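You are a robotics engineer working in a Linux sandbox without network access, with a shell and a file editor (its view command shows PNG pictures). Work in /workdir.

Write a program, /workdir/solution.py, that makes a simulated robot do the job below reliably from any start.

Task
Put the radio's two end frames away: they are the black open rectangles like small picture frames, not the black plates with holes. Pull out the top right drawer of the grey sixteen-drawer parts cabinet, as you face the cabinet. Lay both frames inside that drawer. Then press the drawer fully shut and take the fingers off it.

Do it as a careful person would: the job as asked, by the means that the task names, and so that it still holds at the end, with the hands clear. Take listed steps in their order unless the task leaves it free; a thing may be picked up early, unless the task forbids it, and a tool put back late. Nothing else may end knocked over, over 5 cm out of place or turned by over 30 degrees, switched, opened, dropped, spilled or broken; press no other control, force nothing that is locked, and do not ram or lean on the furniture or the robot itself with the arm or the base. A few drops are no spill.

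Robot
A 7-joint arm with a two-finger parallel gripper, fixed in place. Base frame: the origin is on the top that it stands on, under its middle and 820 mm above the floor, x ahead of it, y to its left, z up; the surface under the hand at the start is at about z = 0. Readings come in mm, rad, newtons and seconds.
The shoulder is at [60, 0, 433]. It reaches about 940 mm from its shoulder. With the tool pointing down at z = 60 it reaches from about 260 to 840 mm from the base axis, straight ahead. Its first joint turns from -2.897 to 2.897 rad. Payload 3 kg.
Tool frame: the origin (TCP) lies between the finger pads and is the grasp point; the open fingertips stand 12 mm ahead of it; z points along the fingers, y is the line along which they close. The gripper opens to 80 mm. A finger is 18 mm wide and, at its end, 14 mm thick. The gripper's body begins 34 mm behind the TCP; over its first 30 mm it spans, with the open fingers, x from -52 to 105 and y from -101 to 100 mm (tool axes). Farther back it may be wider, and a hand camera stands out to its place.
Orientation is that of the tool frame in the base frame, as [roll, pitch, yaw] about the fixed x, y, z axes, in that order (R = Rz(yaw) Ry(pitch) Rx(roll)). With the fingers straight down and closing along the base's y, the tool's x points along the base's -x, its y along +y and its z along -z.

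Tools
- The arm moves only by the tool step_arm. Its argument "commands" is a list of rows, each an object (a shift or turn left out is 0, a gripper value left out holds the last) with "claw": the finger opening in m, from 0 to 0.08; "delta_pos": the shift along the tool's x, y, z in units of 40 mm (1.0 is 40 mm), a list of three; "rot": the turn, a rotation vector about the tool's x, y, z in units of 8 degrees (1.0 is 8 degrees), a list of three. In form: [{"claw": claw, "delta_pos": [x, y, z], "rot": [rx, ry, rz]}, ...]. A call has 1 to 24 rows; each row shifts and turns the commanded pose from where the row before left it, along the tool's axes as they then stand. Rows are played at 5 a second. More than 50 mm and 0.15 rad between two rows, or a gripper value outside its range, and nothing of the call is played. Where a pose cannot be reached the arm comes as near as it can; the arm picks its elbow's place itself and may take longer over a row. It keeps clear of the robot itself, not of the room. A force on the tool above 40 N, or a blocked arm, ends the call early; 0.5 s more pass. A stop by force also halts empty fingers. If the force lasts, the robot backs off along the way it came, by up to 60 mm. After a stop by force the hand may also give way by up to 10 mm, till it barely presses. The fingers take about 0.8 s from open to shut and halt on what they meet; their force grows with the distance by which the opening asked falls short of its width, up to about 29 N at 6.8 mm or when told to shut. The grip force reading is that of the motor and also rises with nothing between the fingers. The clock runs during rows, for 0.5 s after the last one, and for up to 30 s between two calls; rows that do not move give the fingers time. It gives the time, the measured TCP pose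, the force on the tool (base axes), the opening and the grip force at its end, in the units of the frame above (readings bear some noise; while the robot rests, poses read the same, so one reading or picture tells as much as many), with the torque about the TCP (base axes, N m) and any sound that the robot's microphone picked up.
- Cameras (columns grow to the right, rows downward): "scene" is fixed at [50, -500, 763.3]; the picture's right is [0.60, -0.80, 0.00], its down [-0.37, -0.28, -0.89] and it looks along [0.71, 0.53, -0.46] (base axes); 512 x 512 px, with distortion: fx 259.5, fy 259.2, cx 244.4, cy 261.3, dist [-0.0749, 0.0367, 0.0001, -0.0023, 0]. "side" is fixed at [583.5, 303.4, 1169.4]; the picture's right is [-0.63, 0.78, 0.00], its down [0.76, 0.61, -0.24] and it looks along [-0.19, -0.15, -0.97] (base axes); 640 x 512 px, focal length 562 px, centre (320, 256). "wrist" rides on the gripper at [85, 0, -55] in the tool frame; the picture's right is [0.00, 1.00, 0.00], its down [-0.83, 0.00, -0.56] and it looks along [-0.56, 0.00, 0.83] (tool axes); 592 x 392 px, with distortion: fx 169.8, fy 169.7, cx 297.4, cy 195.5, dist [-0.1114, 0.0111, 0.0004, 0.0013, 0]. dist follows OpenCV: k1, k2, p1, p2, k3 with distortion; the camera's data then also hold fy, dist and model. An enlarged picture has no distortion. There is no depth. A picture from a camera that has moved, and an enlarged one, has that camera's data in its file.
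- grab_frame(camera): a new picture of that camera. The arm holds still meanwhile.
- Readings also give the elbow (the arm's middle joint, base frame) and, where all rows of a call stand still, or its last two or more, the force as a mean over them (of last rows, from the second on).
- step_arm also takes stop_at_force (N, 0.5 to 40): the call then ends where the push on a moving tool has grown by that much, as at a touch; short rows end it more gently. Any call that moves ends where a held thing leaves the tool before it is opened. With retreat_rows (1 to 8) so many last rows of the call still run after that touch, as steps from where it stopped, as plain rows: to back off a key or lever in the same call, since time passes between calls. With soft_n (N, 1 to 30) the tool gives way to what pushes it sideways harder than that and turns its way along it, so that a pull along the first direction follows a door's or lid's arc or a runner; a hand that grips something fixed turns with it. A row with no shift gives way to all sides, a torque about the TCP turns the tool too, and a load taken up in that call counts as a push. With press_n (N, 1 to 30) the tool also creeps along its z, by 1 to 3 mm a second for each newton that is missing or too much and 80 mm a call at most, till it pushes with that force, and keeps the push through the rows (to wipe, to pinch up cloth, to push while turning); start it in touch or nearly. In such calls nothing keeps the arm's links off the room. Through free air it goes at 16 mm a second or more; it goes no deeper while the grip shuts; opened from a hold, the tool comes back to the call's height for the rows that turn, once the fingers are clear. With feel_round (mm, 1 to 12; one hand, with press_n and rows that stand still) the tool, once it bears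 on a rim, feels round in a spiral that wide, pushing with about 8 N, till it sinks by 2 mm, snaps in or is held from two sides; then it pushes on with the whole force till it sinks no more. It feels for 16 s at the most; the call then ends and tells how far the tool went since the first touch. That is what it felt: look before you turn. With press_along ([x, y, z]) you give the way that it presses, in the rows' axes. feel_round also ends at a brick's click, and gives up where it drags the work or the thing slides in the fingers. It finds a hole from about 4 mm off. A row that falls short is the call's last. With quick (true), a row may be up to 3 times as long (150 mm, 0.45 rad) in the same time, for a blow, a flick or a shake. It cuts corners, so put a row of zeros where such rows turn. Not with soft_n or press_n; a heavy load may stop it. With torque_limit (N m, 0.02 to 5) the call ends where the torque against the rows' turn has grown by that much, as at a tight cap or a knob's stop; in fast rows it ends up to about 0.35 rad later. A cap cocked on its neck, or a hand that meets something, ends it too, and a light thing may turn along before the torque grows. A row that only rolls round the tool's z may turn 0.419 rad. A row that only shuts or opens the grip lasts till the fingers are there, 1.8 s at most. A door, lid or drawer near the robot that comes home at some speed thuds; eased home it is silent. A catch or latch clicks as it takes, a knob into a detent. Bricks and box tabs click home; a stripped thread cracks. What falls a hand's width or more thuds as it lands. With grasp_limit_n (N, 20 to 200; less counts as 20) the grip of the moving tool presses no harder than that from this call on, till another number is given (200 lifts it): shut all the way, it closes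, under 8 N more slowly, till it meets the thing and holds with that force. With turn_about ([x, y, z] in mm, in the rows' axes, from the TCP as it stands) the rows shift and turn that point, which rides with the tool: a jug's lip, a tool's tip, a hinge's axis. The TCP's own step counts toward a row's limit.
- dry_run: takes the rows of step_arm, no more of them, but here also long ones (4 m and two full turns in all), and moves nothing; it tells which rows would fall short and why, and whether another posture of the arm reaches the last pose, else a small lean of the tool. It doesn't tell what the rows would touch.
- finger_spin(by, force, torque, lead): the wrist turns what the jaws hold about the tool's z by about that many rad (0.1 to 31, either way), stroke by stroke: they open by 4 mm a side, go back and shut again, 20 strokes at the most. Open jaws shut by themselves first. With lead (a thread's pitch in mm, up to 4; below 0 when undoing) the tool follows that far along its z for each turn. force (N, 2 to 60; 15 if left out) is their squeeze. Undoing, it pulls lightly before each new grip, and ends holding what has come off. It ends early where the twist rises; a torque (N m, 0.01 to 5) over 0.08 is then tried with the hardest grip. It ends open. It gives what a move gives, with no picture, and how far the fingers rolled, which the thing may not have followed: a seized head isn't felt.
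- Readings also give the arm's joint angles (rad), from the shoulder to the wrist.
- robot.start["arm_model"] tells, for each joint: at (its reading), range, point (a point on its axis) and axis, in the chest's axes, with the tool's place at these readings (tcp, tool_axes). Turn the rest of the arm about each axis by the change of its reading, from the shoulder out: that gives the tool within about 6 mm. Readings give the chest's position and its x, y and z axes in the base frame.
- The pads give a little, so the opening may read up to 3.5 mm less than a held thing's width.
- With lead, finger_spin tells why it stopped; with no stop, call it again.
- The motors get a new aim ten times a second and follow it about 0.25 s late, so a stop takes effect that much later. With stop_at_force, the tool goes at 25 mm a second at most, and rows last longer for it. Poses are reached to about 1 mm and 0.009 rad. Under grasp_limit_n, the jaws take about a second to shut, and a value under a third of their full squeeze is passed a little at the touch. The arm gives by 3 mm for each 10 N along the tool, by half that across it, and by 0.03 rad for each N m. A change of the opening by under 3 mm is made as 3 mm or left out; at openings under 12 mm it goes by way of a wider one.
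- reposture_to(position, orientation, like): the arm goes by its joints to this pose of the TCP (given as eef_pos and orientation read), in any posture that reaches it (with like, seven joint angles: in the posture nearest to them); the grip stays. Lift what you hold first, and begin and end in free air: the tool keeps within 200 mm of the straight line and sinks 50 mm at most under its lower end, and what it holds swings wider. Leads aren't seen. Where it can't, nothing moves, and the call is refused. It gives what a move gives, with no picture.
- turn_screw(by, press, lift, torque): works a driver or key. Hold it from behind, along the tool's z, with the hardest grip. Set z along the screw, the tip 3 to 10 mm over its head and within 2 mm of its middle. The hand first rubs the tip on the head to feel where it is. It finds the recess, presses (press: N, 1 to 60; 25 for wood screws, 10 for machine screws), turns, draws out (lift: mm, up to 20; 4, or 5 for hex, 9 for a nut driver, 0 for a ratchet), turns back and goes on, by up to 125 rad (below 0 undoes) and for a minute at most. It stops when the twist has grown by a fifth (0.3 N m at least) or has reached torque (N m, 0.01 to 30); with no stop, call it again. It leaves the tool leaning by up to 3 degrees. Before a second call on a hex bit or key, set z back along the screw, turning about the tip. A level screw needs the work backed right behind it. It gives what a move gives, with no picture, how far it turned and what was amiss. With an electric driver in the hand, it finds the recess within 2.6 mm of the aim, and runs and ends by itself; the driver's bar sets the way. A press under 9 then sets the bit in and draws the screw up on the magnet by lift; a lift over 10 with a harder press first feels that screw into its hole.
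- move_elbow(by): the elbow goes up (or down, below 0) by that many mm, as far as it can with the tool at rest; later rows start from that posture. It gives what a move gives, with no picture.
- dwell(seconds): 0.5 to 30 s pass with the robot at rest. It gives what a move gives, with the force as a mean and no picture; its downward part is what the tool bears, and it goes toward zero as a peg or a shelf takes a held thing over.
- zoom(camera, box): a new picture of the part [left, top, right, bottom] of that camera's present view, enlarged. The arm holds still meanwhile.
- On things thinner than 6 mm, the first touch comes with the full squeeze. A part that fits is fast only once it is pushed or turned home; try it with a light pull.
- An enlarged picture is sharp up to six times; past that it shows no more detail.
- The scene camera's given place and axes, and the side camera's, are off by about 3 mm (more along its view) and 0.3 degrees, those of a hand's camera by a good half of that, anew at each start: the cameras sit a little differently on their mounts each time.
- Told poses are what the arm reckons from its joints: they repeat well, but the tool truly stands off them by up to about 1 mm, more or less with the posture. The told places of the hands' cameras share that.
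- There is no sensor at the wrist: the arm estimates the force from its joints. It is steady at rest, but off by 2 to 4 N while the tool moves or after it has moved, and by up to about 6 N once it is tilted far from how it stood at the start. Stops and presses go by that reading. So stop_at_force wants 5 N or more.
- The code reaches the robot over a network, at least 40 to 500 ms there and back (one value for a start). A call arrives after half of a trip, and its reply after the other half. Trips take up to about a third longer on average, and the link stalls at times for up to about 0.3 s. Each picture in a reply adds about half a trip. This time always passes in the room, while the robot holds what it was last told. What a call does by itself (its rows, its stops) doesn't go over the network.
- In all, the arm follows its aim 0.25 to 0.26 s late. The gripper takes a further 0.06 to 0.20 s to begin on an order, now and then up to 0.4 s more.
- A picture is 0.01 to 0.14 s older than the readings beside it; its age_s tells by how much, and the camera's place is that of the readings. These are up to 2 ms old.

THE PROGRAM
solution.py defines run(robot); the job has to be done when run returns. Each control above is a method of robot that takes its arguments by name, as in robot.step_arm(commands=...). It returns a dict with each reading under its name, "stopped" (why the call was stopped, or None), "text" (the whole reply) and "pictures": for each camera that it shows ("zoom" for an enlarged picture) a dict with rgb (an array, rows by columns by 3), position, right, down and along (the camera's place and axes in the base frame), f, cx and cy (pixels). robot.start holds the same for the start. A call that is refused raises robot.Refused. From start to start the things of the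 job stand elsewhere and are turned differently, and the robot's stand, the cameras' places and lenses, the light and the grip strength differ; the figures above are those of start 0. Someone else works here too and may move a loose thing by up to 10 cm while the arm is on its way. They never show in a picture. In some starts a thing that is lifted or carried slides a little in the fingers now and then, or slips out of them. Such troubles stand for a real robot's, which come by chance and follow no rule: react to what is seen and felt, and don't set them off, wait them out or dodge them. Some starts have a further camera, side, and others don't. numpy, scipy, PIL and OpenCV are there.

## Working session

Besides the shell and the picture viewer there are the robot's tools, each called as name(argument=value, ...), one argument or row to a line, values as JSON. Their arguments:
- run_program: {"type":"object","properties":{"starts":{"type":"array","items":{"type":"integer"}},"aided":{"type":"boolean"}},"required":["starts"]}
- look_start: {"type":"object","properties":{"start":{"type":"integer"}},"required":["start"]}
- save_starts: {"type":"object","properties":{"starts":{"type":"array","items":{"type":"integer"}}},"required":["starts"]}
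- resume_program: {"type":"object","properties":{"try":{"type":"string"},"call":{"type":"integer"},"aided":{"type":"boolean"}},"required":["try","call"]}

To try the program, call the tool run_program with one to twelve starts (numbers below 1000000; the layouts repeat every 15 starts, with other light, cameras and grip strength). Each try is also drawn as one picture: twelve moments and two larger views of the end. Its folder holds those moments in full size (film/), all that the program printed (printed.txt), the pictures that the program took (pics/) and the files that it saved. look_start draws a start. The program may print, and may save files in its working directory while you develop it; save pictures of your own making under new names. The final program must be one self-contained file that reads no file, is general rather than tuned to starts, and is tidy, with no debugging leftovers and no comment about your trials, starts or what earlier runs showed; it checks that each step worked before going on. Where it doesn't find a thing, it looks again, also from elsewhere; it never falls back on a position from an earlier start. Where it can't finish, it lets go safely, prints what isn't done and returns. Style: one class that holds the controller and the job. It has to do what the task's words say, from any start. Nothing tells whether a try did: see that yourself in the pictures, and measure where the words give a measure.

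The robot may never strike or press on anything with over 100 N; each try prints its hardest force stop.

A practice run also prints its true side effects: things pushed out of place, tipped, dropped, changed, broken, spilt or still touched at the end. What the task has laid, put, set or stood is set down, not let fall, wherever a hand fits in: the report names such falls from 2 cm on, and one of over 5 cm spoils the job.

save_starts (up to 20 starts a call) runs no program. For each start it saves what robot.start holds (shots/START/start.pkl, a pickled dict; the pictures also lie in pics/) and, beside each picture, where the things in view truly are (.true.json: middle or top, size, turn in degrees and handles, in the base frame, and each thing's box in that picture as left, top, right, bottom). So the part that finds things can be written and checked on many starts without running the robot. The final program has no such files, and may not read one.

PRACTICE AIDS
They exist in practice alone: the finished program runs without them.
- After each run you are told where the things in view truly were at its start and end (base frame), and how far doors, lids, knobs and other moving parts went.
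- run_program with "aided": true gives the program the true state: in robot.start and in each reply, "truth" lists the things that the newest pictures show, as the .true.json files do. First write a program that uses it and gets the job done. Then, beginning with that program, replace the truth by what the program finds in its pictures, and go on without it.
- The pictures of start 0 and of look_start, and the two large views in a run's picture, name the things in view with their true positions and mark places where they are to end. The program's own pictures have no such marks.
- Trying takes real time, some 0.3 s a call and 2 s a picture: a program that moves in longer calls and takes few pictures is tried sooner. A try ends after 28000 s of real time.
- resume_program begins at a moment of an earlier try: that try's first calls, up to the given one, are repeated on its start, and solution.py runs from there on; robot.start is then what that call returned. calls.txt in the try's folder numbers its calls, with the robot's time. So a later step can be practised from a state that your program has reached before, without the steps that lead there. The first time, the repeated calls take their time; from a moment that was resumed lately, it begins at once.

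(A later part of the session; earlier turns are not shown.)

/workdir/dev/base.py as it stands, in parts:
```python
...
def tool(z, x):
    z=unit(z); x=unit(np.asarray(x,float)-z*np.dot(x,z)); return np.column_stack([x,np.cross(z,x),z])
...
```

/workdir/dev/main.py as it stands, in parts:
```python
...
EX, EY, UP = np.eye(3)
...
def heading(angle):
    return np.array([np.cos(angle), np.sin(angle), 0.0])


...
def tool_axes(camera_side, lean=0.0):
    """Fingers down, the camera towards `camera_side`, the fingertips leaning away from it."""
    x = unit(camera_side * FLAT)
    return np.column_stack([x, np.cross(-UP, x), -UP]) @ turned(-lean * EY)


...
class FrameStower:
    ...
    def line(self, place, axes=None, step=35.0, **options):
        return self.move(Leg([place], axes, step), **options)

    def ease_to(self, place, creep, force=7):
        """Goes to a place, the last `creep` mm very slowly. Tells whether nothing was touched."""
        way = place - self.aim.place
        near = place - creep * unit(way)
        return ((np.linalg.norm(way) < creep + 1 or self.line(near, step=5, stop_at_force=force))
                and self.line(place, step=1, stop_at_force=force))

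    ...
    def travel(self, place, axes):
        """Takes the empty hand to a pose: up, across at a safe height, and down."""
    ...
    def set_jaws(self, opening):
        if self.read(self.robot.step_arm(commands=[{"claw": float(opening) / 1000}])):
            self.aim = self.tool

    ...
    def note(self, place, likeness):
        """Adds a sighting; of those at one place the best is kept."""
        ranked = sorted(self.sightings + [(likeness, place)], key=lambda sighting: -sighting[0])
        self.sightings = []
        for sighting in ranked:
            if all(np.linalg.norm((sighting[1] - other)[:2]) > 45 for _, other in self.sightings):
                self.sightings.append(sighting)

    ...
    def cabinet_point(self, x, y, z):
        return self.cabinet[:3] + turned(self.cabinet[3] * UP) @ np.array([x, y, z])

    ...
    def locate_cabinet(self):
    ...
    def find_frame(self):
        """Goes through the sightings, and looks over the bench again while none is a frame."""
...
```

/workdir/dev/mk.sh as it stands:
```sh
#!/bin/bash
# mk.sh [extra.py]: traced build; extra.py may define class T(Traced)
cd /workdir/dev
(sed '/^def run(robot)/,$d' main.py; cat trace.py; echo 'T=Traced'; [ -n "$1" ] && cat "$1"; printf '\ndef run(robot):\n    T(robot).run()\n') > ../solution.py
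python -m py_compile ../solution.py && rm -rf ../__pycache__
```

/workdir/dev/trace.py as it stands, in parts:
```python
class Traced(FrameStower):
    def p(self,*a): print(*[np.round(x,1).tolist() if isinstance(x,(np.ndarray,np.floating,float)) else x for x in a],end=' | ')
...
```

run_program(
  starts=[200,201,202,203,204,205,206,207],
)

```text
start 200: the program ran to its end; ended at 207 s after 121 calls; force stops 0; side effects: none; picture: runs/032_start200/film.png
truly, at the start (base frame, mm): top right parts cabinet drawer middle [665.0, 364.0, 248.0], slid to 0.0 (shut 0.0, open 125.0); end frame middle [418.0, -156.0, 4.0], turned -87.0 degrees; end frame middle [605.0, -64.0, 3.0], turned -74.0 degrees
truly, at the end (base frame, mm): top right parts cabinet drawer middle [665.0, 364.0, 248.0], slid to -0.0 (shut 0.0, open 125.0); end frame middle [674.0, 360.0, 238.0], turned 180.0 degrees; end frame middle [676.0, 361.0, 233.0], turned -1.0 degrees; red toroid core middle [610.0, 453.0, 235.0], turned -77.0 degrees; red toroid core middle [639.0, 464.0, 235.0], turned -80.0 degrees; top third parts cabinet drawer middle [665.0, 461.0, 248.0], slid to 0.0 (shut 0.0, open 125.0); red toroid core middle [667.0, 461.0, 235.0], turned -81.0 degrees; quartz crystal middle [609.0, 351.0, 160.0], turned -94.0 degrees; second right parts cabinet drawer middle [665.0, 364.0, 175.0], slid to 0.0 (shut 0.0, open 125.0); spare control knob middle [612.0, 462.0, 165.0], turned -98.0 degrees; second third parts cabinet drawer middle [665.0, 461.0, 175.0], slid to 0.0 (shut 0.0, open 125.0); top second parts cabinet drawer middle [665.0, 558.0, 248.0], slid to 0.0 (shut 0.0, open 125.0); hexagon coax adapter middle [611.0, 360.0, 91.0], turned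 -102.0 degrees; third right parts cabinet drawer middle [665.0, 364.0, 102.0], slid to 0.0 (shut 0.0, open 125.0); second second parts cabinet drawer middle [665.0, 558.0, 175.0], slid to 0.0 (shut 0.0, open 125.0); white power resistor middle [611.0, 473.0, 89.0], turned -108.0 degrees
truly, parts that move: top right parts cabinet drawer slides from 0 (shut) to 125 (open) mm: 0 at the start, 0 to 122.9 on the way, -0 at the end; top third parts cabinet drawer slides from 0 (shut) to 125 (open) mm: 0 at the start, 0 to 0 on the way, 0 at the end; top second parts cabinet drawer slides from 0 (shut) to 125 (open) mm: 0 at the start, 0 to 0 on the way, 0 at the end; second third parts cabinet drawer slides from 0 (shut) to 125 (open) mm: 0 at the start, 0 to 0 on the way, 0 at the end; second right parts cabinet drawer slides from 0 (shut) to 125 (open) mm: 0 at the start, 0 to 0 on the way, 0 at the end; second second parts cabinet drawer slides from 0 (shut) to 125 (open) mm: 0 at the start, 0 to 0 on the way, 0 at the end; charger's contact lid turns from 0 (shut) to 110 (open) degrees: -0 at the start, -0 to -0 on the way, -0 at the end; clear screw box lid turns from 0 (shut) to 175 (open) degrees: 95 at the start, 95 to 95 on the way, 95 at the end

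pick [594, -28, 5] c15 w7 7.7 | hand 0.99 2.6 1.7  | z 259.6 | dark 2217 | 
pick [435, -166, 6] c1 w11 7.7 | TEXT 133.5 heard: thud | STOP 133.5 [586, -72, 109] stopped in row 11: the held thing left the tool; the commanded pose is | SHORT [586.1, -72.0, 109.1] [587.6, 144.6, 148.9] | found off [552, -74, 8] 3.9 | 
pick [518, -92, 5] c15 w7 5.2 | hand 0.99 2.1 2.7  | z 262.0 | dark 733 | wrist (71, [6.0, 218.0, 151.0], 0.04) |

start 201: the program ran to its end; ended at 250 s after 120 calls; force stops 0; side effects: none; picture: runs/032_start201/film.png
truly, at the start (base frame, mm): top right parts cabinet drawer middle [247.0, 693.0, 248.0], slid to 0.0 (shut 0.0, open 125.0); end frame middle [441.0, 150.0, 4.0], turned -42.0 degrees; top right parts cabinet drawer inside top [249.0, 694.0, 231.0], turned -45.0 degrees; end frame middle [537.0, 288.0, 5.0], turned -154.0 degrees
truly, at the end (base frame, mm): top right parts cabinet drawer middle [247.0, 693.0, 248.0], slid to -0.0 (shut 0.0, open 125.0); end frame middle [230.0, 694.0, 233.0], turned -135.0 degrees; end frame middle [244.0, 669.0, 237.0], turned 45.0 degrees; red toroid core middle [146.0, 716.0, 235.0], turned -32.0 degrees; red toroid core middle [159.0, 744.0, 235.0], turned -35.0 degrees; top third parts cabinet drawer middle [179.0, 761.0, 248.0], slid to 0.0 (shut 0.0, open 125.0); red toroid core middle [180.0, 763.0, 235.0], turned -36.0 degrees; second right parts cabinet drawer middle [247.0, 693.0, 175.0], slid to 0.0 (shut 0.0, open 125.0); spare control knob middle [141.0, 724.0, 165.0], turned -53.0 degrees; second third parts cabinet drawer middle [179.0, 761.0, 175.0], slid to 0.0 (shut 0.0, open 125.0); top second parts cabinet drawer middle [110.0, 830.0, 248.0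], slid to 0.0 (shut 0.0, open 125.0); hexagon coax adapter middle [212.0, 651.0, 91.0], turned -57.0 degrees; third right parts cabinet drawer middle [247.0, 693.0, 102.0], slid to 0.0 (shut 0.0, open 125.0); second second parts cabinet drawer middle [110.0, 830.0, 175.0], slid to 0.0 (shut 0.0, open 125.0); white power resistor middle [133.0, 732.0, 89.0], turned -63.0 degrees; third third parts cabinet drawer middle [179.0, 761.0, 102.0], slid to 0.0 (shut 0.0, open 125.0)
truly, parts that move: top right parts cabinet drawer slides from 0 (shut) to 125 (open) mm: 0 at the start, 0 to 122.7 on the way, -0 at the end; clear screw box lid turns from 0 (shut) to 175 (open) degrees: 95 at the start, 95 to 95 on the way, 95 at the end; top third parts cabinet drawer slides from 0 (shut) to 125 (open) mm: 0 at the start, 0 to 0 on the way, 0 at the end; top second parts cabinet drawer slides from 0 (shut) to 125 (open) mm: 0 at the start, 0 to 0 on the way, 0 at the end; second third parts cabinet drawer slides from 0 (shut) to 125 (open) mm: 0 at the start, 0 to 0 on the way, 0 at the end; second right parts cabinet drawer slides from 0 (shut) to 125 (open) mm: 0 at the start, 0 to 0 on the way, 0 at the end; second second parts cabinet drawer slides from 0 (shut) to 125 (open) mm: 0 at the start, 0 to 0 on the way, 0 at the end; top left parts cabinet drawer slides from 0 (shut) to 125 (open) mm: 0 at the start, 0 to 0 on the way, 0 at the end

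pick [457, 160, 6] c1 w11 8.0 | hand 0.98 0.9 2.2  | z 257.4 | dark 2227 | 
pick [525, 301, 7] c0 w11 5.7 | hand 0.93 6.5 6.1 SLID | found off [464, 175, 5] 2.1 | 
pick [484, 182, 5] c2 w7 6.9 | hand 0.90 3.3 1.9  | z 255.2 | dark 2034 | wrist (65, [7.0, 216.0, 151.0], 0.14) |

start 202: the program ran to its end; ended at 213 s after 102 calls; force stops 0; side effects: none; picture: runs/032_start202/film.png
truly, at the start (base frame, mm): top right parts cabinet drawer middle [212.0, 728.0, 248.0], slid to 0.0 (shut 0.0, open 125.0); end frame middle [406.0, 185.0, 4.0], turned -42.0 degrees; top right parts cabinet drawer inside top [213.0, 729.0, 231.0], turned -45.0 degrees; end frame middle [474.0, 330.0, 5.0], turned -143.0 degrees
truly, at the end (base frame, mm): top right parts cabinet drawer middle [212.0, 728.0, 248.0], slid to -0.0 (shut 0.0, open 125.0); end frame middle [197.0, 733.0, 233.0], turned -135.0 degrees; top right parts cabinet drawer inside top [213.0, 729.0, 231.0], turned -45.0 degrees; end frame middle [205.0, 699.0, 237.0], turned -136.0 degrees; red toroid core middle [111.0, 752.0, 235.0], turned -32.0 degrees; red toroid core middle [123.0, 780.0, 235.0], turned -35.0 degrees; top third parts cabinet drawer middle [143.0, 797.0, 248.0], slid to 0.0 (shut 0.0, open 125.0); red toroid core middle [145.0, 798.0, 235.0], turned -36.0 degrees; second right parts cabinet drawer middle [212.0, 728.0, 175.0], slid to 0.0 (shut 0.0, open 125.0); spare control knob middle [105.0, 759.0, 165.0], turned -53.0 degrees; spare control knob middle [122.0, 779.0, 165.0], turned -48.0 degrees; second third parts cabinet drawer middle [143.0, 797.0, 175.0], slid to 0.0 (shut 0.0, open 125.0); top second parts cabinet drawer middle [75.0, 865.0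, 248.0], slid to 0.0 (shut 0.0, open 125.0); hexagon coax adapter middle [176.0, 687.0, 91.0], turned -57.0 degrees; third right parts cabinet drawer middle [212.0, 728.0, 102.0], slid to 0.0 (shut 0.0, open 125.0); second second parts cabinet drawer middle [75.0, 865.0, 175.0], slid to 0.0 (shut 0.0, open 125.0)
truly, parts that move: top right parts cabinet drawer slides from 0 (shut) to 125 (open) mm: 0 at the start, 0 to 122.4 on the way, -0 at the end; clear screw box lid turns from 0 (shut) to 175 (open) degrees: 95 at the start, 95 to 95 on the way, 95 at the end; top third parts cabinet drawer slides from 0 (shut) to 125 (open) mm: 0 at the start, 0 to 0 on the way, 0 at the end; top second parts cabinet drawer slides from 0 (shut) to 125 (open) mm: 0 at the start, 0 to 0 on the way, 0 at the end; second third parts cabinet drawer slides from 0 (shut) to 125 (open) mm: 0 at the start, 0 to 0 on the way, 0 at the end; second right parts cabinet drawer slides from 0 (shut) to 125 (open) mm: 0 at the start, 0 to 0 on the way, 0 at the end; second second parts cabinet drawer slides from 0 (shut) to 125 (open) mm: 0 at the start, 0 to 0 on the way, 0 at the end; top left parts cabinet drawer slides from 0 (shut) to 125 (open) mm: 0 at the start, 0 to 0 on the way, 0 at the end

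pick [423, 194, 5] c1 w11 8.2 | hand 0.97 0.7 3.6  | z 257.0 | dark 2160 | 
pick [478, 350, 6] c0 w11 4.7 | hand 0.90 1.8 4.2  | z 256.8 | dark 1738 | wrist (72, [6.0, 217.0, 151.0], 0.13) |

start 203: the program ran to its end; ended at 173 s after 95 calls; force stops 0; side effects: none; picture: runs/032_start203/film.png
truly, at the start (base frame, mm): top right parts cabinet drawer middle [247.0, 693.0, 248.0], slid to 0.0 (shut 0.0, open 125.0); end frame middle [441.0, 150.0, 4.0], turned -42.0 degrees; end frame middle [559.0, 258.0, 5.0], turned -142.0 degrees
truly, at the end (base frame, mm): top right parts cabinet drawer middle [247.0, 693.0, 248.0], slid to -0.0 (shut 0.0, open 125.0); end frame middle [233.0, 700.0, 233.0], turned -135.0 degrees; top right parts cabinet drawer inside top [249.0, 694.0, 231.0], turned -45.0 degrees; end frame middle [244.0, 667.0, 237.0], turned -138.0 degrees; red toroid core middle [146.0, 716.0, 235.0], turned -32.0 degrees; red toroid core middle [159.0, 744.0, 235.0], turned -35.0 degrees; top third parts cabinet drawer middle [179.0, 761.0, 248.0], slid to 0.0 (shut 0.0, open 125.0); red toroid core middle [180.0, 763.0, 235.0], turned -36.0 degrees; second right parts cabinet drawer middle [247.0, 693.0, 175.0], slid to 0.0 (shut 0.0, open 125.0); spare control knob middle [141.0, 724.0, 165.0], turned -53.0 degrees; spare control knob middle [158.0, 743.0, 165.0], turned -48.0 degrees; second third parts cabinet drawer middle [179.0, 761.0, 175.0], slid to 0.0 (shut 0.0, open 125.0); top second parts cabinet drawer middle [110.0, 830.0, 248.0], slid to 0.0 (shut 0.0, open 125.0); hexagon coax adapter middle [212.0, 651.0, 91.0], turned -57.0 degrees; third right parts cabinet drawer middle [247.0, 693.0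, 102.0], slid to 0.0 (shut 0.0, open 125.0); second second parts cabinet drawer middle [110.0, 830.0, 175.0], slid to 0.0 (shut 0.0, open 125.0)
truly, parts that move: top right parts cabinet drawer slides from 0 (shut) to 125 (open) mm: 0 at the start, 0 to 122.1 on the way, -0 at the end; clear screw box lid turns from 0 (shut) to 175 (open) degrees: 95 at the start, 95 to 95 on the way, 95 at the end; top third parts cabinet drawer slides from 0 (shut) to 125 (open) mm: 0 at the start, 0 to 0 on the way, 0 at the end; top second parts cabinet drawer slides from 0 (shut) to 125 (open) mm: 0 at the start, 0 to 0 on the way, 0 at the end; second third parts cabinet drawer slides from 0 (shut) to 125 (open) mm: 0 at the start, 0 to 0 on the way, 0 at the end; second right parts cabinet drawer slides from 0 (shut) to 125 (open) mm: 0 at the start, 0 to 0 on the way, 0 at the end; second second parts cabinet drawer slides from 0 (shut) to 125 (open) mm: 0 at the start, 0 to 0 on the way, 0 at the end; top left parts cabinet drawer slides from 0 (shut) to 125 (open) mm: 0 at the start, 0 to 0 on the way, 0 at the end

pick [457, 160, 7] c3 w11 7.6 | hand 0.81 -0.8 4.5  | z 257.4 | dark 2173 | 
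pick [549, 272, 6] c0 w12 6.7 | hand 0.93 0.2 4.0  | z 256.7 | dark 1599 | wrist (61, [6.0, 217.0, 150.0], 0.2) |

start 204: the program ran to its end; ended at 168 s after 95 calls; force stops 0; side effects: none; picture: runs/032_start204/film.png
truly, at the start (base frame, mm): top right parts cabinet drawer middle [665.0, 365.0, 248.0], slid to 0.0 (shut 0.0, open 125.0); end frame middle [418.0, -156.0, 4.0], turned -87.0 degrees; top right parts cabinet drawer inside top [667.0, 365.0, 231.0], turned -90.0 degrees; end frame middle [603.0, -3.0, 3.0], turned 68.0 degrees
truly, at the end (base frame, mm): top right parts cabinet drawer middle [665.0, 365.0, 248.0], slid to -0.0 (shut 0.0, open 125.0); end frame middle [656.0, 378.0, 233.0], turned 179.0 degrees; end frame middle [642.0, 351.0, 237.0], turned -1.0 degrees; red toroid core middle [610.0, 453.0, 235.0], turned -77.0 degrees; red toroid core middle [639.0, 464.0, 235.0], turned -80.0 degrees; top third parts cabinet drawer middle [665.0, 462.0, 248.0], slid to 0.0 (shut 0.0, open 125.0); red toroid core middle [667.0, 461.0, 235.0], turned -81.0 degrees; second right parts cabinet drawer middle [665.0, 365.0, 175.0], slid to 0.0 (shut 0.0, open 125.0); spare control knob middle [611.0, 462.0, 165.0], turned -98.0 degrees; second third parts cabinet drawer middle [665.0, 462.0, 175.0], slid to 0.0 (shut 0.0, open 125.0); top second parts cabinet drawer middle [665.0, 559.0, 248.0], slid to 0.0 (shut 0.0, open 125.0); hexagon coax adapter middle [611.0, 361.0, 91.0], turned -102.0 degrees; third right parts cabinet drawer middle [665.0, 365.0, 102.0], slid to 0.0 (shut 0.0, open 125.0); second second parts cabinet drawer middle [665.0, 559.0, 175.0], slid to 0.0 (shut 0.0, open 125.0); white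 power resistor middle [611.0, 473.0, 89.0], turned -108.0 degrees; third third parts cabinet drawer middle [665.0, 462.0, 102.0], slid to 0.0 (shut 0.0, open 125.0)
truly, parts that move: top right parts cabinet drawer slides from 0 (shut) to 125 (open) mm: 0 at the start, 0 to 122.5 on the way, -0 at the end; top third parts cabinet drawer slides from 0 (shut) to 125 (open) mm: 0 at the start, 0 to 0 on the way, 0 at the end; top second parts cabinet drawer slides from 0 (shut) to 125 (open) mm: 0 at the start, 0 to 0 on the way, 0 at the end; second third parts cabinet drawer slides from 0 (shut) to 125 (open) mm: 0 at the start, 0 to 0 on the way, 0 at the end; second right parts cabinet drawer slides from 0 (shut) to 125 (open) mm: 0 at the start, 0 to 0 on the way, 0 at the end; second second parts cabinet drawer slides from 0 (shut) to 125 (open) mm: 0 at the start, 0 to 0 on the way, 0 at the end; top left parts cabinet drawer slides from 0 (shut) to 125 (open) mm: 0 at the start, 0 to 0 on the way, 0 at the end; charger's contact lid turns from 0 (shut) to 110 (open) degrees: -0 at the start, -0 to -0 on the way, -0 at the end

pick [438, -165, 5] c1 w11 8.6 | hand 1.00 2.2 5.4  | z 257.5 | dark 2163 | 
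pick [592, 18, 3] c22 w7 9.2 | hand 0.88 0.4 1.1  | z 256.3 | dark 2090 | wrist (42, [6.0, 217.0, 150.0], 0.6) |

start 205: the program ran to its end; ended at 182 s after 93 calls; force stops 0; side effects: none; picture: runs/032_start205/film.png
truly, at the start (base frame, mm): top right parts cabinet drawer middle [177.0, 763.0, 248.0], slid to 0.0 (shut 0.0, open 125.0); end frame middle [371.0, 221.0, 4.0], turned -42.0 degrees; end frame middle [397.0, 308.0, 3.0], turned -140.0 degrees
truly, at the end (base frame, mm): top right parts cabinet drawer middle [177.0, 763.0, 248.0], slid to -0.0 (shut 0.0, open 125.0); end frame middle [155.0, 763.0, 237.0], turned -135.0 degrees; top right parts cabinet drawer inside top [178.0, 764.0, 231.0], turned -45.0 degrees; end frame middle [185.0, 766.0, 233.0], turned 45.0 degrees; red toroid core middle [76.0, 787.0, 235.0], turned -32.0 degrees; red toroid core middle [88.0, 815.0, 235.0], turned -35.0 degrees; top third parts cabinet drawer middle [108.0, 832.0, 248.0], slid to 0.0 (shut 0.0, open 125.0); red toroid core middle [110.0, 833.0, 235.0], turned -36.0 degrees; quartz crystal middle [147.0, 715.0, 160.0], turned -49.0 degrees; second right parts cabinet drawer middle [177.0, 763.0, 175.0], slid to 0.0 (shut 0.0, open 125.0); spare control knob middle [70.0, 794.0, 165.0], turned -53.0 degrees; second third parts cabinet drawer middle [108.0, 832.0, 175.0], slid to 0.0 (shut 0.0, open 125.0); top second parts cabinet drawer middle [40.0, 900.0, 248.0], slid to 0.0 (shut 0.0, open 125.0); hexagon coax adapter middle [141.0, 722.0, 91.0], turned -57.0 degrees; third right parts cabinet drawer middle [177.0, 763.0, 102.0], slid to 0.0 (shut 0.0, open 125.0); second second parts cabinet drawer middle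 [40.0, 900.0, 175.0], slid to 0.0 (shut 0.0, open 125.0)
truly, parts that move: top right parts cabinet drawer slides from 0 (shut) to 125 (open) mm: 0 at the start, 0 to 121.8 on the way, -0 at the end; clear screw box lid turns from 0 (shut) to 175 (open) degrees: 95 at the start, 95 to 95 on the way, 95 at the end; top third parts cabinet drawer slides from 0 (shut) to 125 (open) mm: 0 at the start, 0 to 0 on the way, 0 at the end; top second parts cabinet drawer slides from 0 (shut) to 125 (open) mm: 0 at the start, 0 to 0 on the way, 0 at the end; second third parts cabinet drawer slides from 0 (shut) to 125 (open) mm: 0 at the start, 0 to 0 on the way, 0 at the end; second right parts cabinet drawer slides from 0 (shut) to 125 (open) mm: 0 at the start, 0 to 0 on the way, 0 at the end; second second parts cabinet drawer slides from 0 (shut) to 125 (open) mm: 0 at the start, 0 to 0 on the way, 0 at the end; top left parts cabinet drawer slides from 0 (shut) to 125 (open) mm: 0 at the start, 0 to 0 on the way, 0 at the end

pick [428, 335, 2] c15 w7 9.6 | hand 0.99 1.2 1.5  | z 261.8 | dark 2114 | 
pick [387, 232, 7] c3 w11 7.0 | hand 0.82 0.3 4.5  | z 257.5 | dark 2150 | wrist (91, [5.0, 218.0, 150.0], -0.03) |

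start 206: the program ran to its end; ended at 177 s after 97 calls; force stops 0; side effects: none; picture: runs/032_start206/film.png
truly, at the start (base frame, mm): top right parts cabinet drawer middle [283.0, 657.0, 248.0], slid to 0.0 (shut 0.0, open 125.0); end frame middle [477.0, 115.0, 4.0], turned -42.0 degrees; top right parts cabinet drawer inside top [284.0, 658.0, 231.0], turned -45.0 degrees; end frame middle [538.0, 229.0, 6.0], turned 30.0 degrees
truly, at the end (base frame, mm): top right parts cabinet drawer middle [283.0, 657.0, 248.0], slid to -0.0 (shut 0.0, open 125.0); end frame middle [262.0, 654.0, 238.0], turned -135.0 degrees; end frame middle [267.0, 660.0, 233.0], turned 45.0 degrees; red toroid core middle [182.0, 681.0, 235.0], turned -32.0 degrees; red toroid core middle [194.0, 709.0, 235.0], turned -35.0 degrees; top third parts cabinet drawer middle [214.0, 726.0, 248.0], slid to 0.0 (shut 0.0, open 125.0); red toroid core middle [216.0, 727.0, 235.0], turned -36.0 degrees; second right parts cabinet drawer middle [283.0, 657.0, 175.0], slid to 0.0 (shut 0.0, open 125.0); spare control knob middle [176.0, 688.0, 165.0], turned -53.0 degrees; second third parts cabinet drawer middle [214.0, 726.0, 175.0], slid to 0.0 (shut 0.0, open 125.0); top second parts cabinet drawer middle [146.0, 794.0, 248.0], slid to 0.0 (shut 0.0, open 125.0); hexagon coax adapter middle [247.0, 616.0, 91.0], turned -57.0 degrees; third right parts cabinet drawer middle [283.0, 657.0, 102.0], slid to 0.0 (shut 0.0, open 125.0); second second parts cabinet drawer middle [146.0, 794.0, 175.0], slid to 0.0 (shut 0.0, open 125.0); white power resistor middle [168.0, 696.0, 89.0], turned -63.0 degrees; third third parts cabinet drawer middle [214.0,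 726.0, 102.0], slid to 0.0 (shut 0.0, open 125.0)
truly, parts that move: top right parts cabinet drawer slides from 0 (shut) to 125 (open) mm: 0 at the start, 0 to 122.5 on the way, -0 at the end; top third parts cabinet drawer slides from 0 (shut) to 125 (open) mm: 0 at the start, 0 to 0 on the way, 0 at the end; top second parts cabinet drawer slides from 0 (shut) to 125 (open) mm: 0 at the start, 0 to 0 on the way, 0 at the end; second third parts cabinet drawer slides from 0 (shut) to 125 (open) mm: 0 at the start, 0 to 0 on the way, 0 at the end; second right parts cabinet drawer slides from 0 (shut) to 125 (open) mm: 0 at the start, 0 to 0 on the way, 0 at the end; second second parts cabinet drawer slides from 0 (shut) to 125 (open) mm: 0 at the start, 0 to 0 on the way, 0 at the end; top left parts cabinet drawer slides from 0 (shut) to 125 (open) mm: 0 at the start, 0 to 0 on the way, 0 at the end; third third parts cabinet drawer slides from 0 (shut) to 125 (open) mm: 0 at the start, 0 to 0 on the way, 0 at the end

pick [547, 214, 9] c0 w12 5.8 | hand 0.94 1.3 2.3  | z 257.3 | dark 2147 | 
pick [489, 128, 6] c1 w11 7.7 | hand 0.95 1.2 2.7  | z 256.8 | dark 957 | wrist (56, [5.0, 218.0, 150.0], 0.17) |

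start 207: the program ran to its end; ended at 193 s after 97 calls; force stops 0; side effects: none; picture: runs/032_start207/film.png
truly, at the start (base frame, mm): top right parts cabinet drawer middle [665.0, 364.0, 248.0], slid to 0.0 (shut 0.0, open 125.0); end frame middle [418.0, -156.0, 4.0], turned -87.0 degrees; end frame middle [588.0, -33.0, 3.0], turned -88.0 degrees
truly, at the end (base frame, mm): top right parts cabinet drawer middle [665.0, 364.0, 248.0], slid to -0.0 (shut 0.0, open 125.0); end frame middle [646.0, 378.0, 238.0], turned -180.0 degrees; top right parts cabinet drawer inside top [667.0, 364.0, 231.0], turned -90.0 degrees; end frame middle [658.0, 378.0, 233.0], turned 0.0 degrees; red toroid core middle [610.0, 453.0, 235.0], turned -77.0 degrees; red toroid core middle [639.0, 464.0, 235.0], turned -80.0 degrees; top third parts cabinet drawer middle [665.0, 461.0, 248.0], slid to 0.0 (shut 0.0, open 125.0); red toroid core middle [667.0, 461.0, 235.0], turned -81.0 degrees; second right parts cabinet drawer middle [665.0, 364.0, 175.0], slid to 0.0 (shut 0.0, open 125.0); spare control knob middle [612.0, 462.0, 165.0], turned -98.0 degrees; spare control knob middle [638.0, 464.0, 165.0], turned -94.0 degrees; second third parts cabinet drawer middle [665.0, 461.0, 175.0], slid to 0.0 (shut 0.0, open 125.0); top second parts cabinet drawer middle [665.0, 558.0, 248.0], slid to 0.0 (shut 0.0, open 125.0); hexagon coax adapter middle [611.0, 360.0, 91.0], turned -102.0 degrees; third right parts cabinet drawer middle [665.0, 364.0, 102.0], slid to 0.0 (shut 0.0, open 125.0); second second parts cabinet drawer middle [665.0, 558.0, 175.0], slid to 0.0 (shut 0.0, open 125.0)
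truly, parts that move: top right parts cabinet drawer slides from 0 (shut) to 125 (open) mm: 0 at the start, 0 to 122.7 on the way, -0 at the end; top third parts cabinet drawer slides from 0 (shut) to 125 (open) mm: 0 at the start, 0 to 0 on the way, 0 at the end; top second parts cabinet drawer slides from 0 (shut) to 125 (open) mm: 0 at the start, 0 to 0 on the way, 0 at the end; second third parts cabinet drawer slides from 0 (shut) to 125 (open) mm: 0 at the start, 0 to 0 on the way, 0 at the end; second right parts cabinet drawer slides from 0 (shut) to 125 (open) mm: 0 at the start, 0 to 0 on the way, 0 at the end; second second parts cabinet drawer slides from 0 (shut) to 125 (open) mm: 0 at the start, 0 to 0 on the way, 0 at the end; top left parts cabinet drawer slides from 0 (shut) to 125 (open) mm: 0 at the start, 0 to 0 on the way, 0 at the end; charger's contact lid turns from 0 (shut) to 110 (open) degrees: -0 at the start, -0 to -0 on the way, -0 at the end

pick [572, -28, 4] c6 w11 8.2 | hand 1.00 2.3 1.4  | z 257.2 | dark 2140 | 
pick [436, -155, 5] c1 w11 8.3 | hand 0.95 1.1 1.8  | z 256.3 | dark 1046 | wrist (49, [6.0, 217.0, 150.0], 0.46) |
```

```bash
cd /workdir; cat > dev/exp13.py <<'EOF'
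class T(Traced):
    def tr(s):
        r=s.robot.zoom(camera='wrist',box=[100,20,500,330])
        return [(t['centre'],t.get('turn') or t.get('yaw')) for t in r['truth'] if t['name']=='end frame' and np.linalg.norm(np.array(t['centre'])-s.tool.place)<200]
    def run(s):
        s.locate_cabinet(); out=heading(s.cabinet[3]); right=np.cross(UP,out)
        s.sightings=[(2,s.cabinet_point(23,467,5))]
        for lean,press,d in ((20,6,1),(20,12,-1),(0,8,1),(20,0,-1)):
            f,g=s.find_frame(); way=d*right
            cs=[f.centre+f.axes@[a*38,b*18.5,0] for a in (-1,1) for b in (-1,1)]
            c=max(cs,key=lambda c:c@way); axes=tool_axes(way,np.radians(lean))
            tcp=c-axes@[9*(lean>0),0,12]
            s.set_jaws(0); s.travel(tcp+70*UP,axes); s.line(tcp+30*UP); a=s.tr(); s.ease_to(tcp-4*UP,9); z=s.tool.place[2]-tcp[2]
            if press: ok=s.line(s.aim.place+40*way,step=5,press_n=press,press_along=(-UP@axes).tolist())
            else: s.line(s.aim.place-1*UP); ok=s.line(s.aim.place+40*way,step=5,stop_at_force=20)
            z2=s.tool.place[2]-tcp[2]
            s.line(s.tool.place+50*UP); s.p('\n',lean,press,ok,z,z2,40*way,a,s.tr()); s.note(f.centre+40*way,2)
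EOF
dev/mk.sh exp13.py
```

```text
(no output)
```

run_program(
  starts=[2],
  aided=true,
)

```text
start 2: the program ran to its end; ended at 169 s after 95 calls; force stops 0; side effects: none; picture: runs/033_start2/film.png
truly, at the start (base frame, mm): top right parts cabinet drawer middle [212.0, 728.0, 248.0], slid to 0.0 (shut 0.0, open 125.0); end frame middle [406.0, 185.0, 4.0], turned -42.0 degrees; top right parts cabinet drawer inside top [213.0, 729.0, 231.0], turned -45.0 degrees; end frame middle [471.0, 281.0, 3.0], turned 148.0 degrees
truly, at the end (base frame, mm): top right parts cabinet drawer middle [212.0, 728.0, 248.0], slid to 0.0 (shut 0.0, open 125.0); end frame middle [406.0, 185.0, 4.0], turned -42.0 degrees; end frame middle [471.0, 283.0, 3.0], turned 148.0 degrees; adapter cord middle [502.0, 237.0, 3.0]; mains adapter middle [353.0, 354.0, 13.0], turned -97.0 degrees; clear screw box lid middle [325.0, 252.0, 56.0], turned to 95.0 degrees (shut 0.0, open 175.0); panel screw middle [318.0, 235.0, 5.0], turned -20.0 degrees; panel screw middle [313.0, 240.0, 5.0], turned -45.0 degrees; panel screw middle [319.0, 230.0, 5.0], turned 5.0 degrees; long screw middle [332.0, 211.0, 4.0], turned -35.0 degrees; panel screw middle [314.0, 227.0, 5.0], turned 30.0 degrees; long screw middle [339.0, 198.0, 4.0], turned -54.0 degrees; long screw middle [335.0, 200.0, 4.0], turned -53.0 degrees; clear screw box middle [309.0, 219.0, 14.0], turned -27.0 degrees; relay middle [270.0, 339.0, 10.0], turned -46.0 degrees; crocodile clip middle [262.0, 318.0, 21.0], turned -136.0 degrees
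truly, parts that move: top right parts cabinet drawer slides from 0 (shut) to 125 (open) mm: 0 at the start, 0 to 0 on the way, 0 at the end; clear screw box lid turns from 0 (shut) to 175 (open) degrees: 95 at the start, 95 to 95 on the way, 95 at the end; top third parts cabinet drawer slides from 0 (shut) to 125 (open) mm: 0 at the start, 0 to 0 on the way, 0 at the end; top second parts cabinet drawer slides from 0 (shut) to 125 (open) mm: 0 at the start, 0 to 0 on the way, 0 at the end; second third parts cabinet drawer slides from 0 (shut) to 125 (open) mm: 0 at the start, 0 to 0 on the way, 0 at the end; second right parts cabinet drawer slides from 0 (shut) to 125 (open) mm: 0 at the start, 0 to 0 on the way, 0 at the end; second second parts cabinet drawer slides from 0 (shut) to 125 (open) mm: 0 at the start, 0 to 0 on the way, 0 at the end; top left parts cabinet drawer slides from 0 (shut) to 125 (open) mm: 0 at the start, 0 to 0 on the way, 0 at the end
found off [471, 281, 4] 0.2 | 
 20 6 True 1.4 1.2 [28.3, -28.3, 0.0] [([406.0, 185.0, 4.0], -42.0), ([471.0, 281.0, 3.0], 148.0)] [([406.0, 185.0, 4.0], -42.0), ([499.0, 253.0, 3.0], 148.0)] | 
 20 12 True 0.6 0.7 [-28.3, 28.3, -0.0] [([406.0, 185.0, 4.0], -42.0), ([499.0, 253.0, 3.0], 148.0)] [([406.0, 185.0, 4.0], -42.0), ([471.0, 281.0, 3.0], 148.0)] | 
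 0 8 True 0.6 0.4 [28.3, -28.3, 0.0] [([406.0, 185.0, 4.0], -42.0), ([471.0, 281.0, 3.0], 148.0)] [([406.0, 185.0, 4.0], -42.0), ([497.0, 255.0, 3.0], 148.0)] | 
 20 0 True 1.4 1.3 [-28.3, 28.3, -0.0] [([406.0, 185.0, 4.0], -42.0), ([497.0, 255.0, 3.0], 148.0)] [([406.0, 185.0, 4.0], -42.0), ([471.0, 283.0, 3.0], 148.0)] |
```

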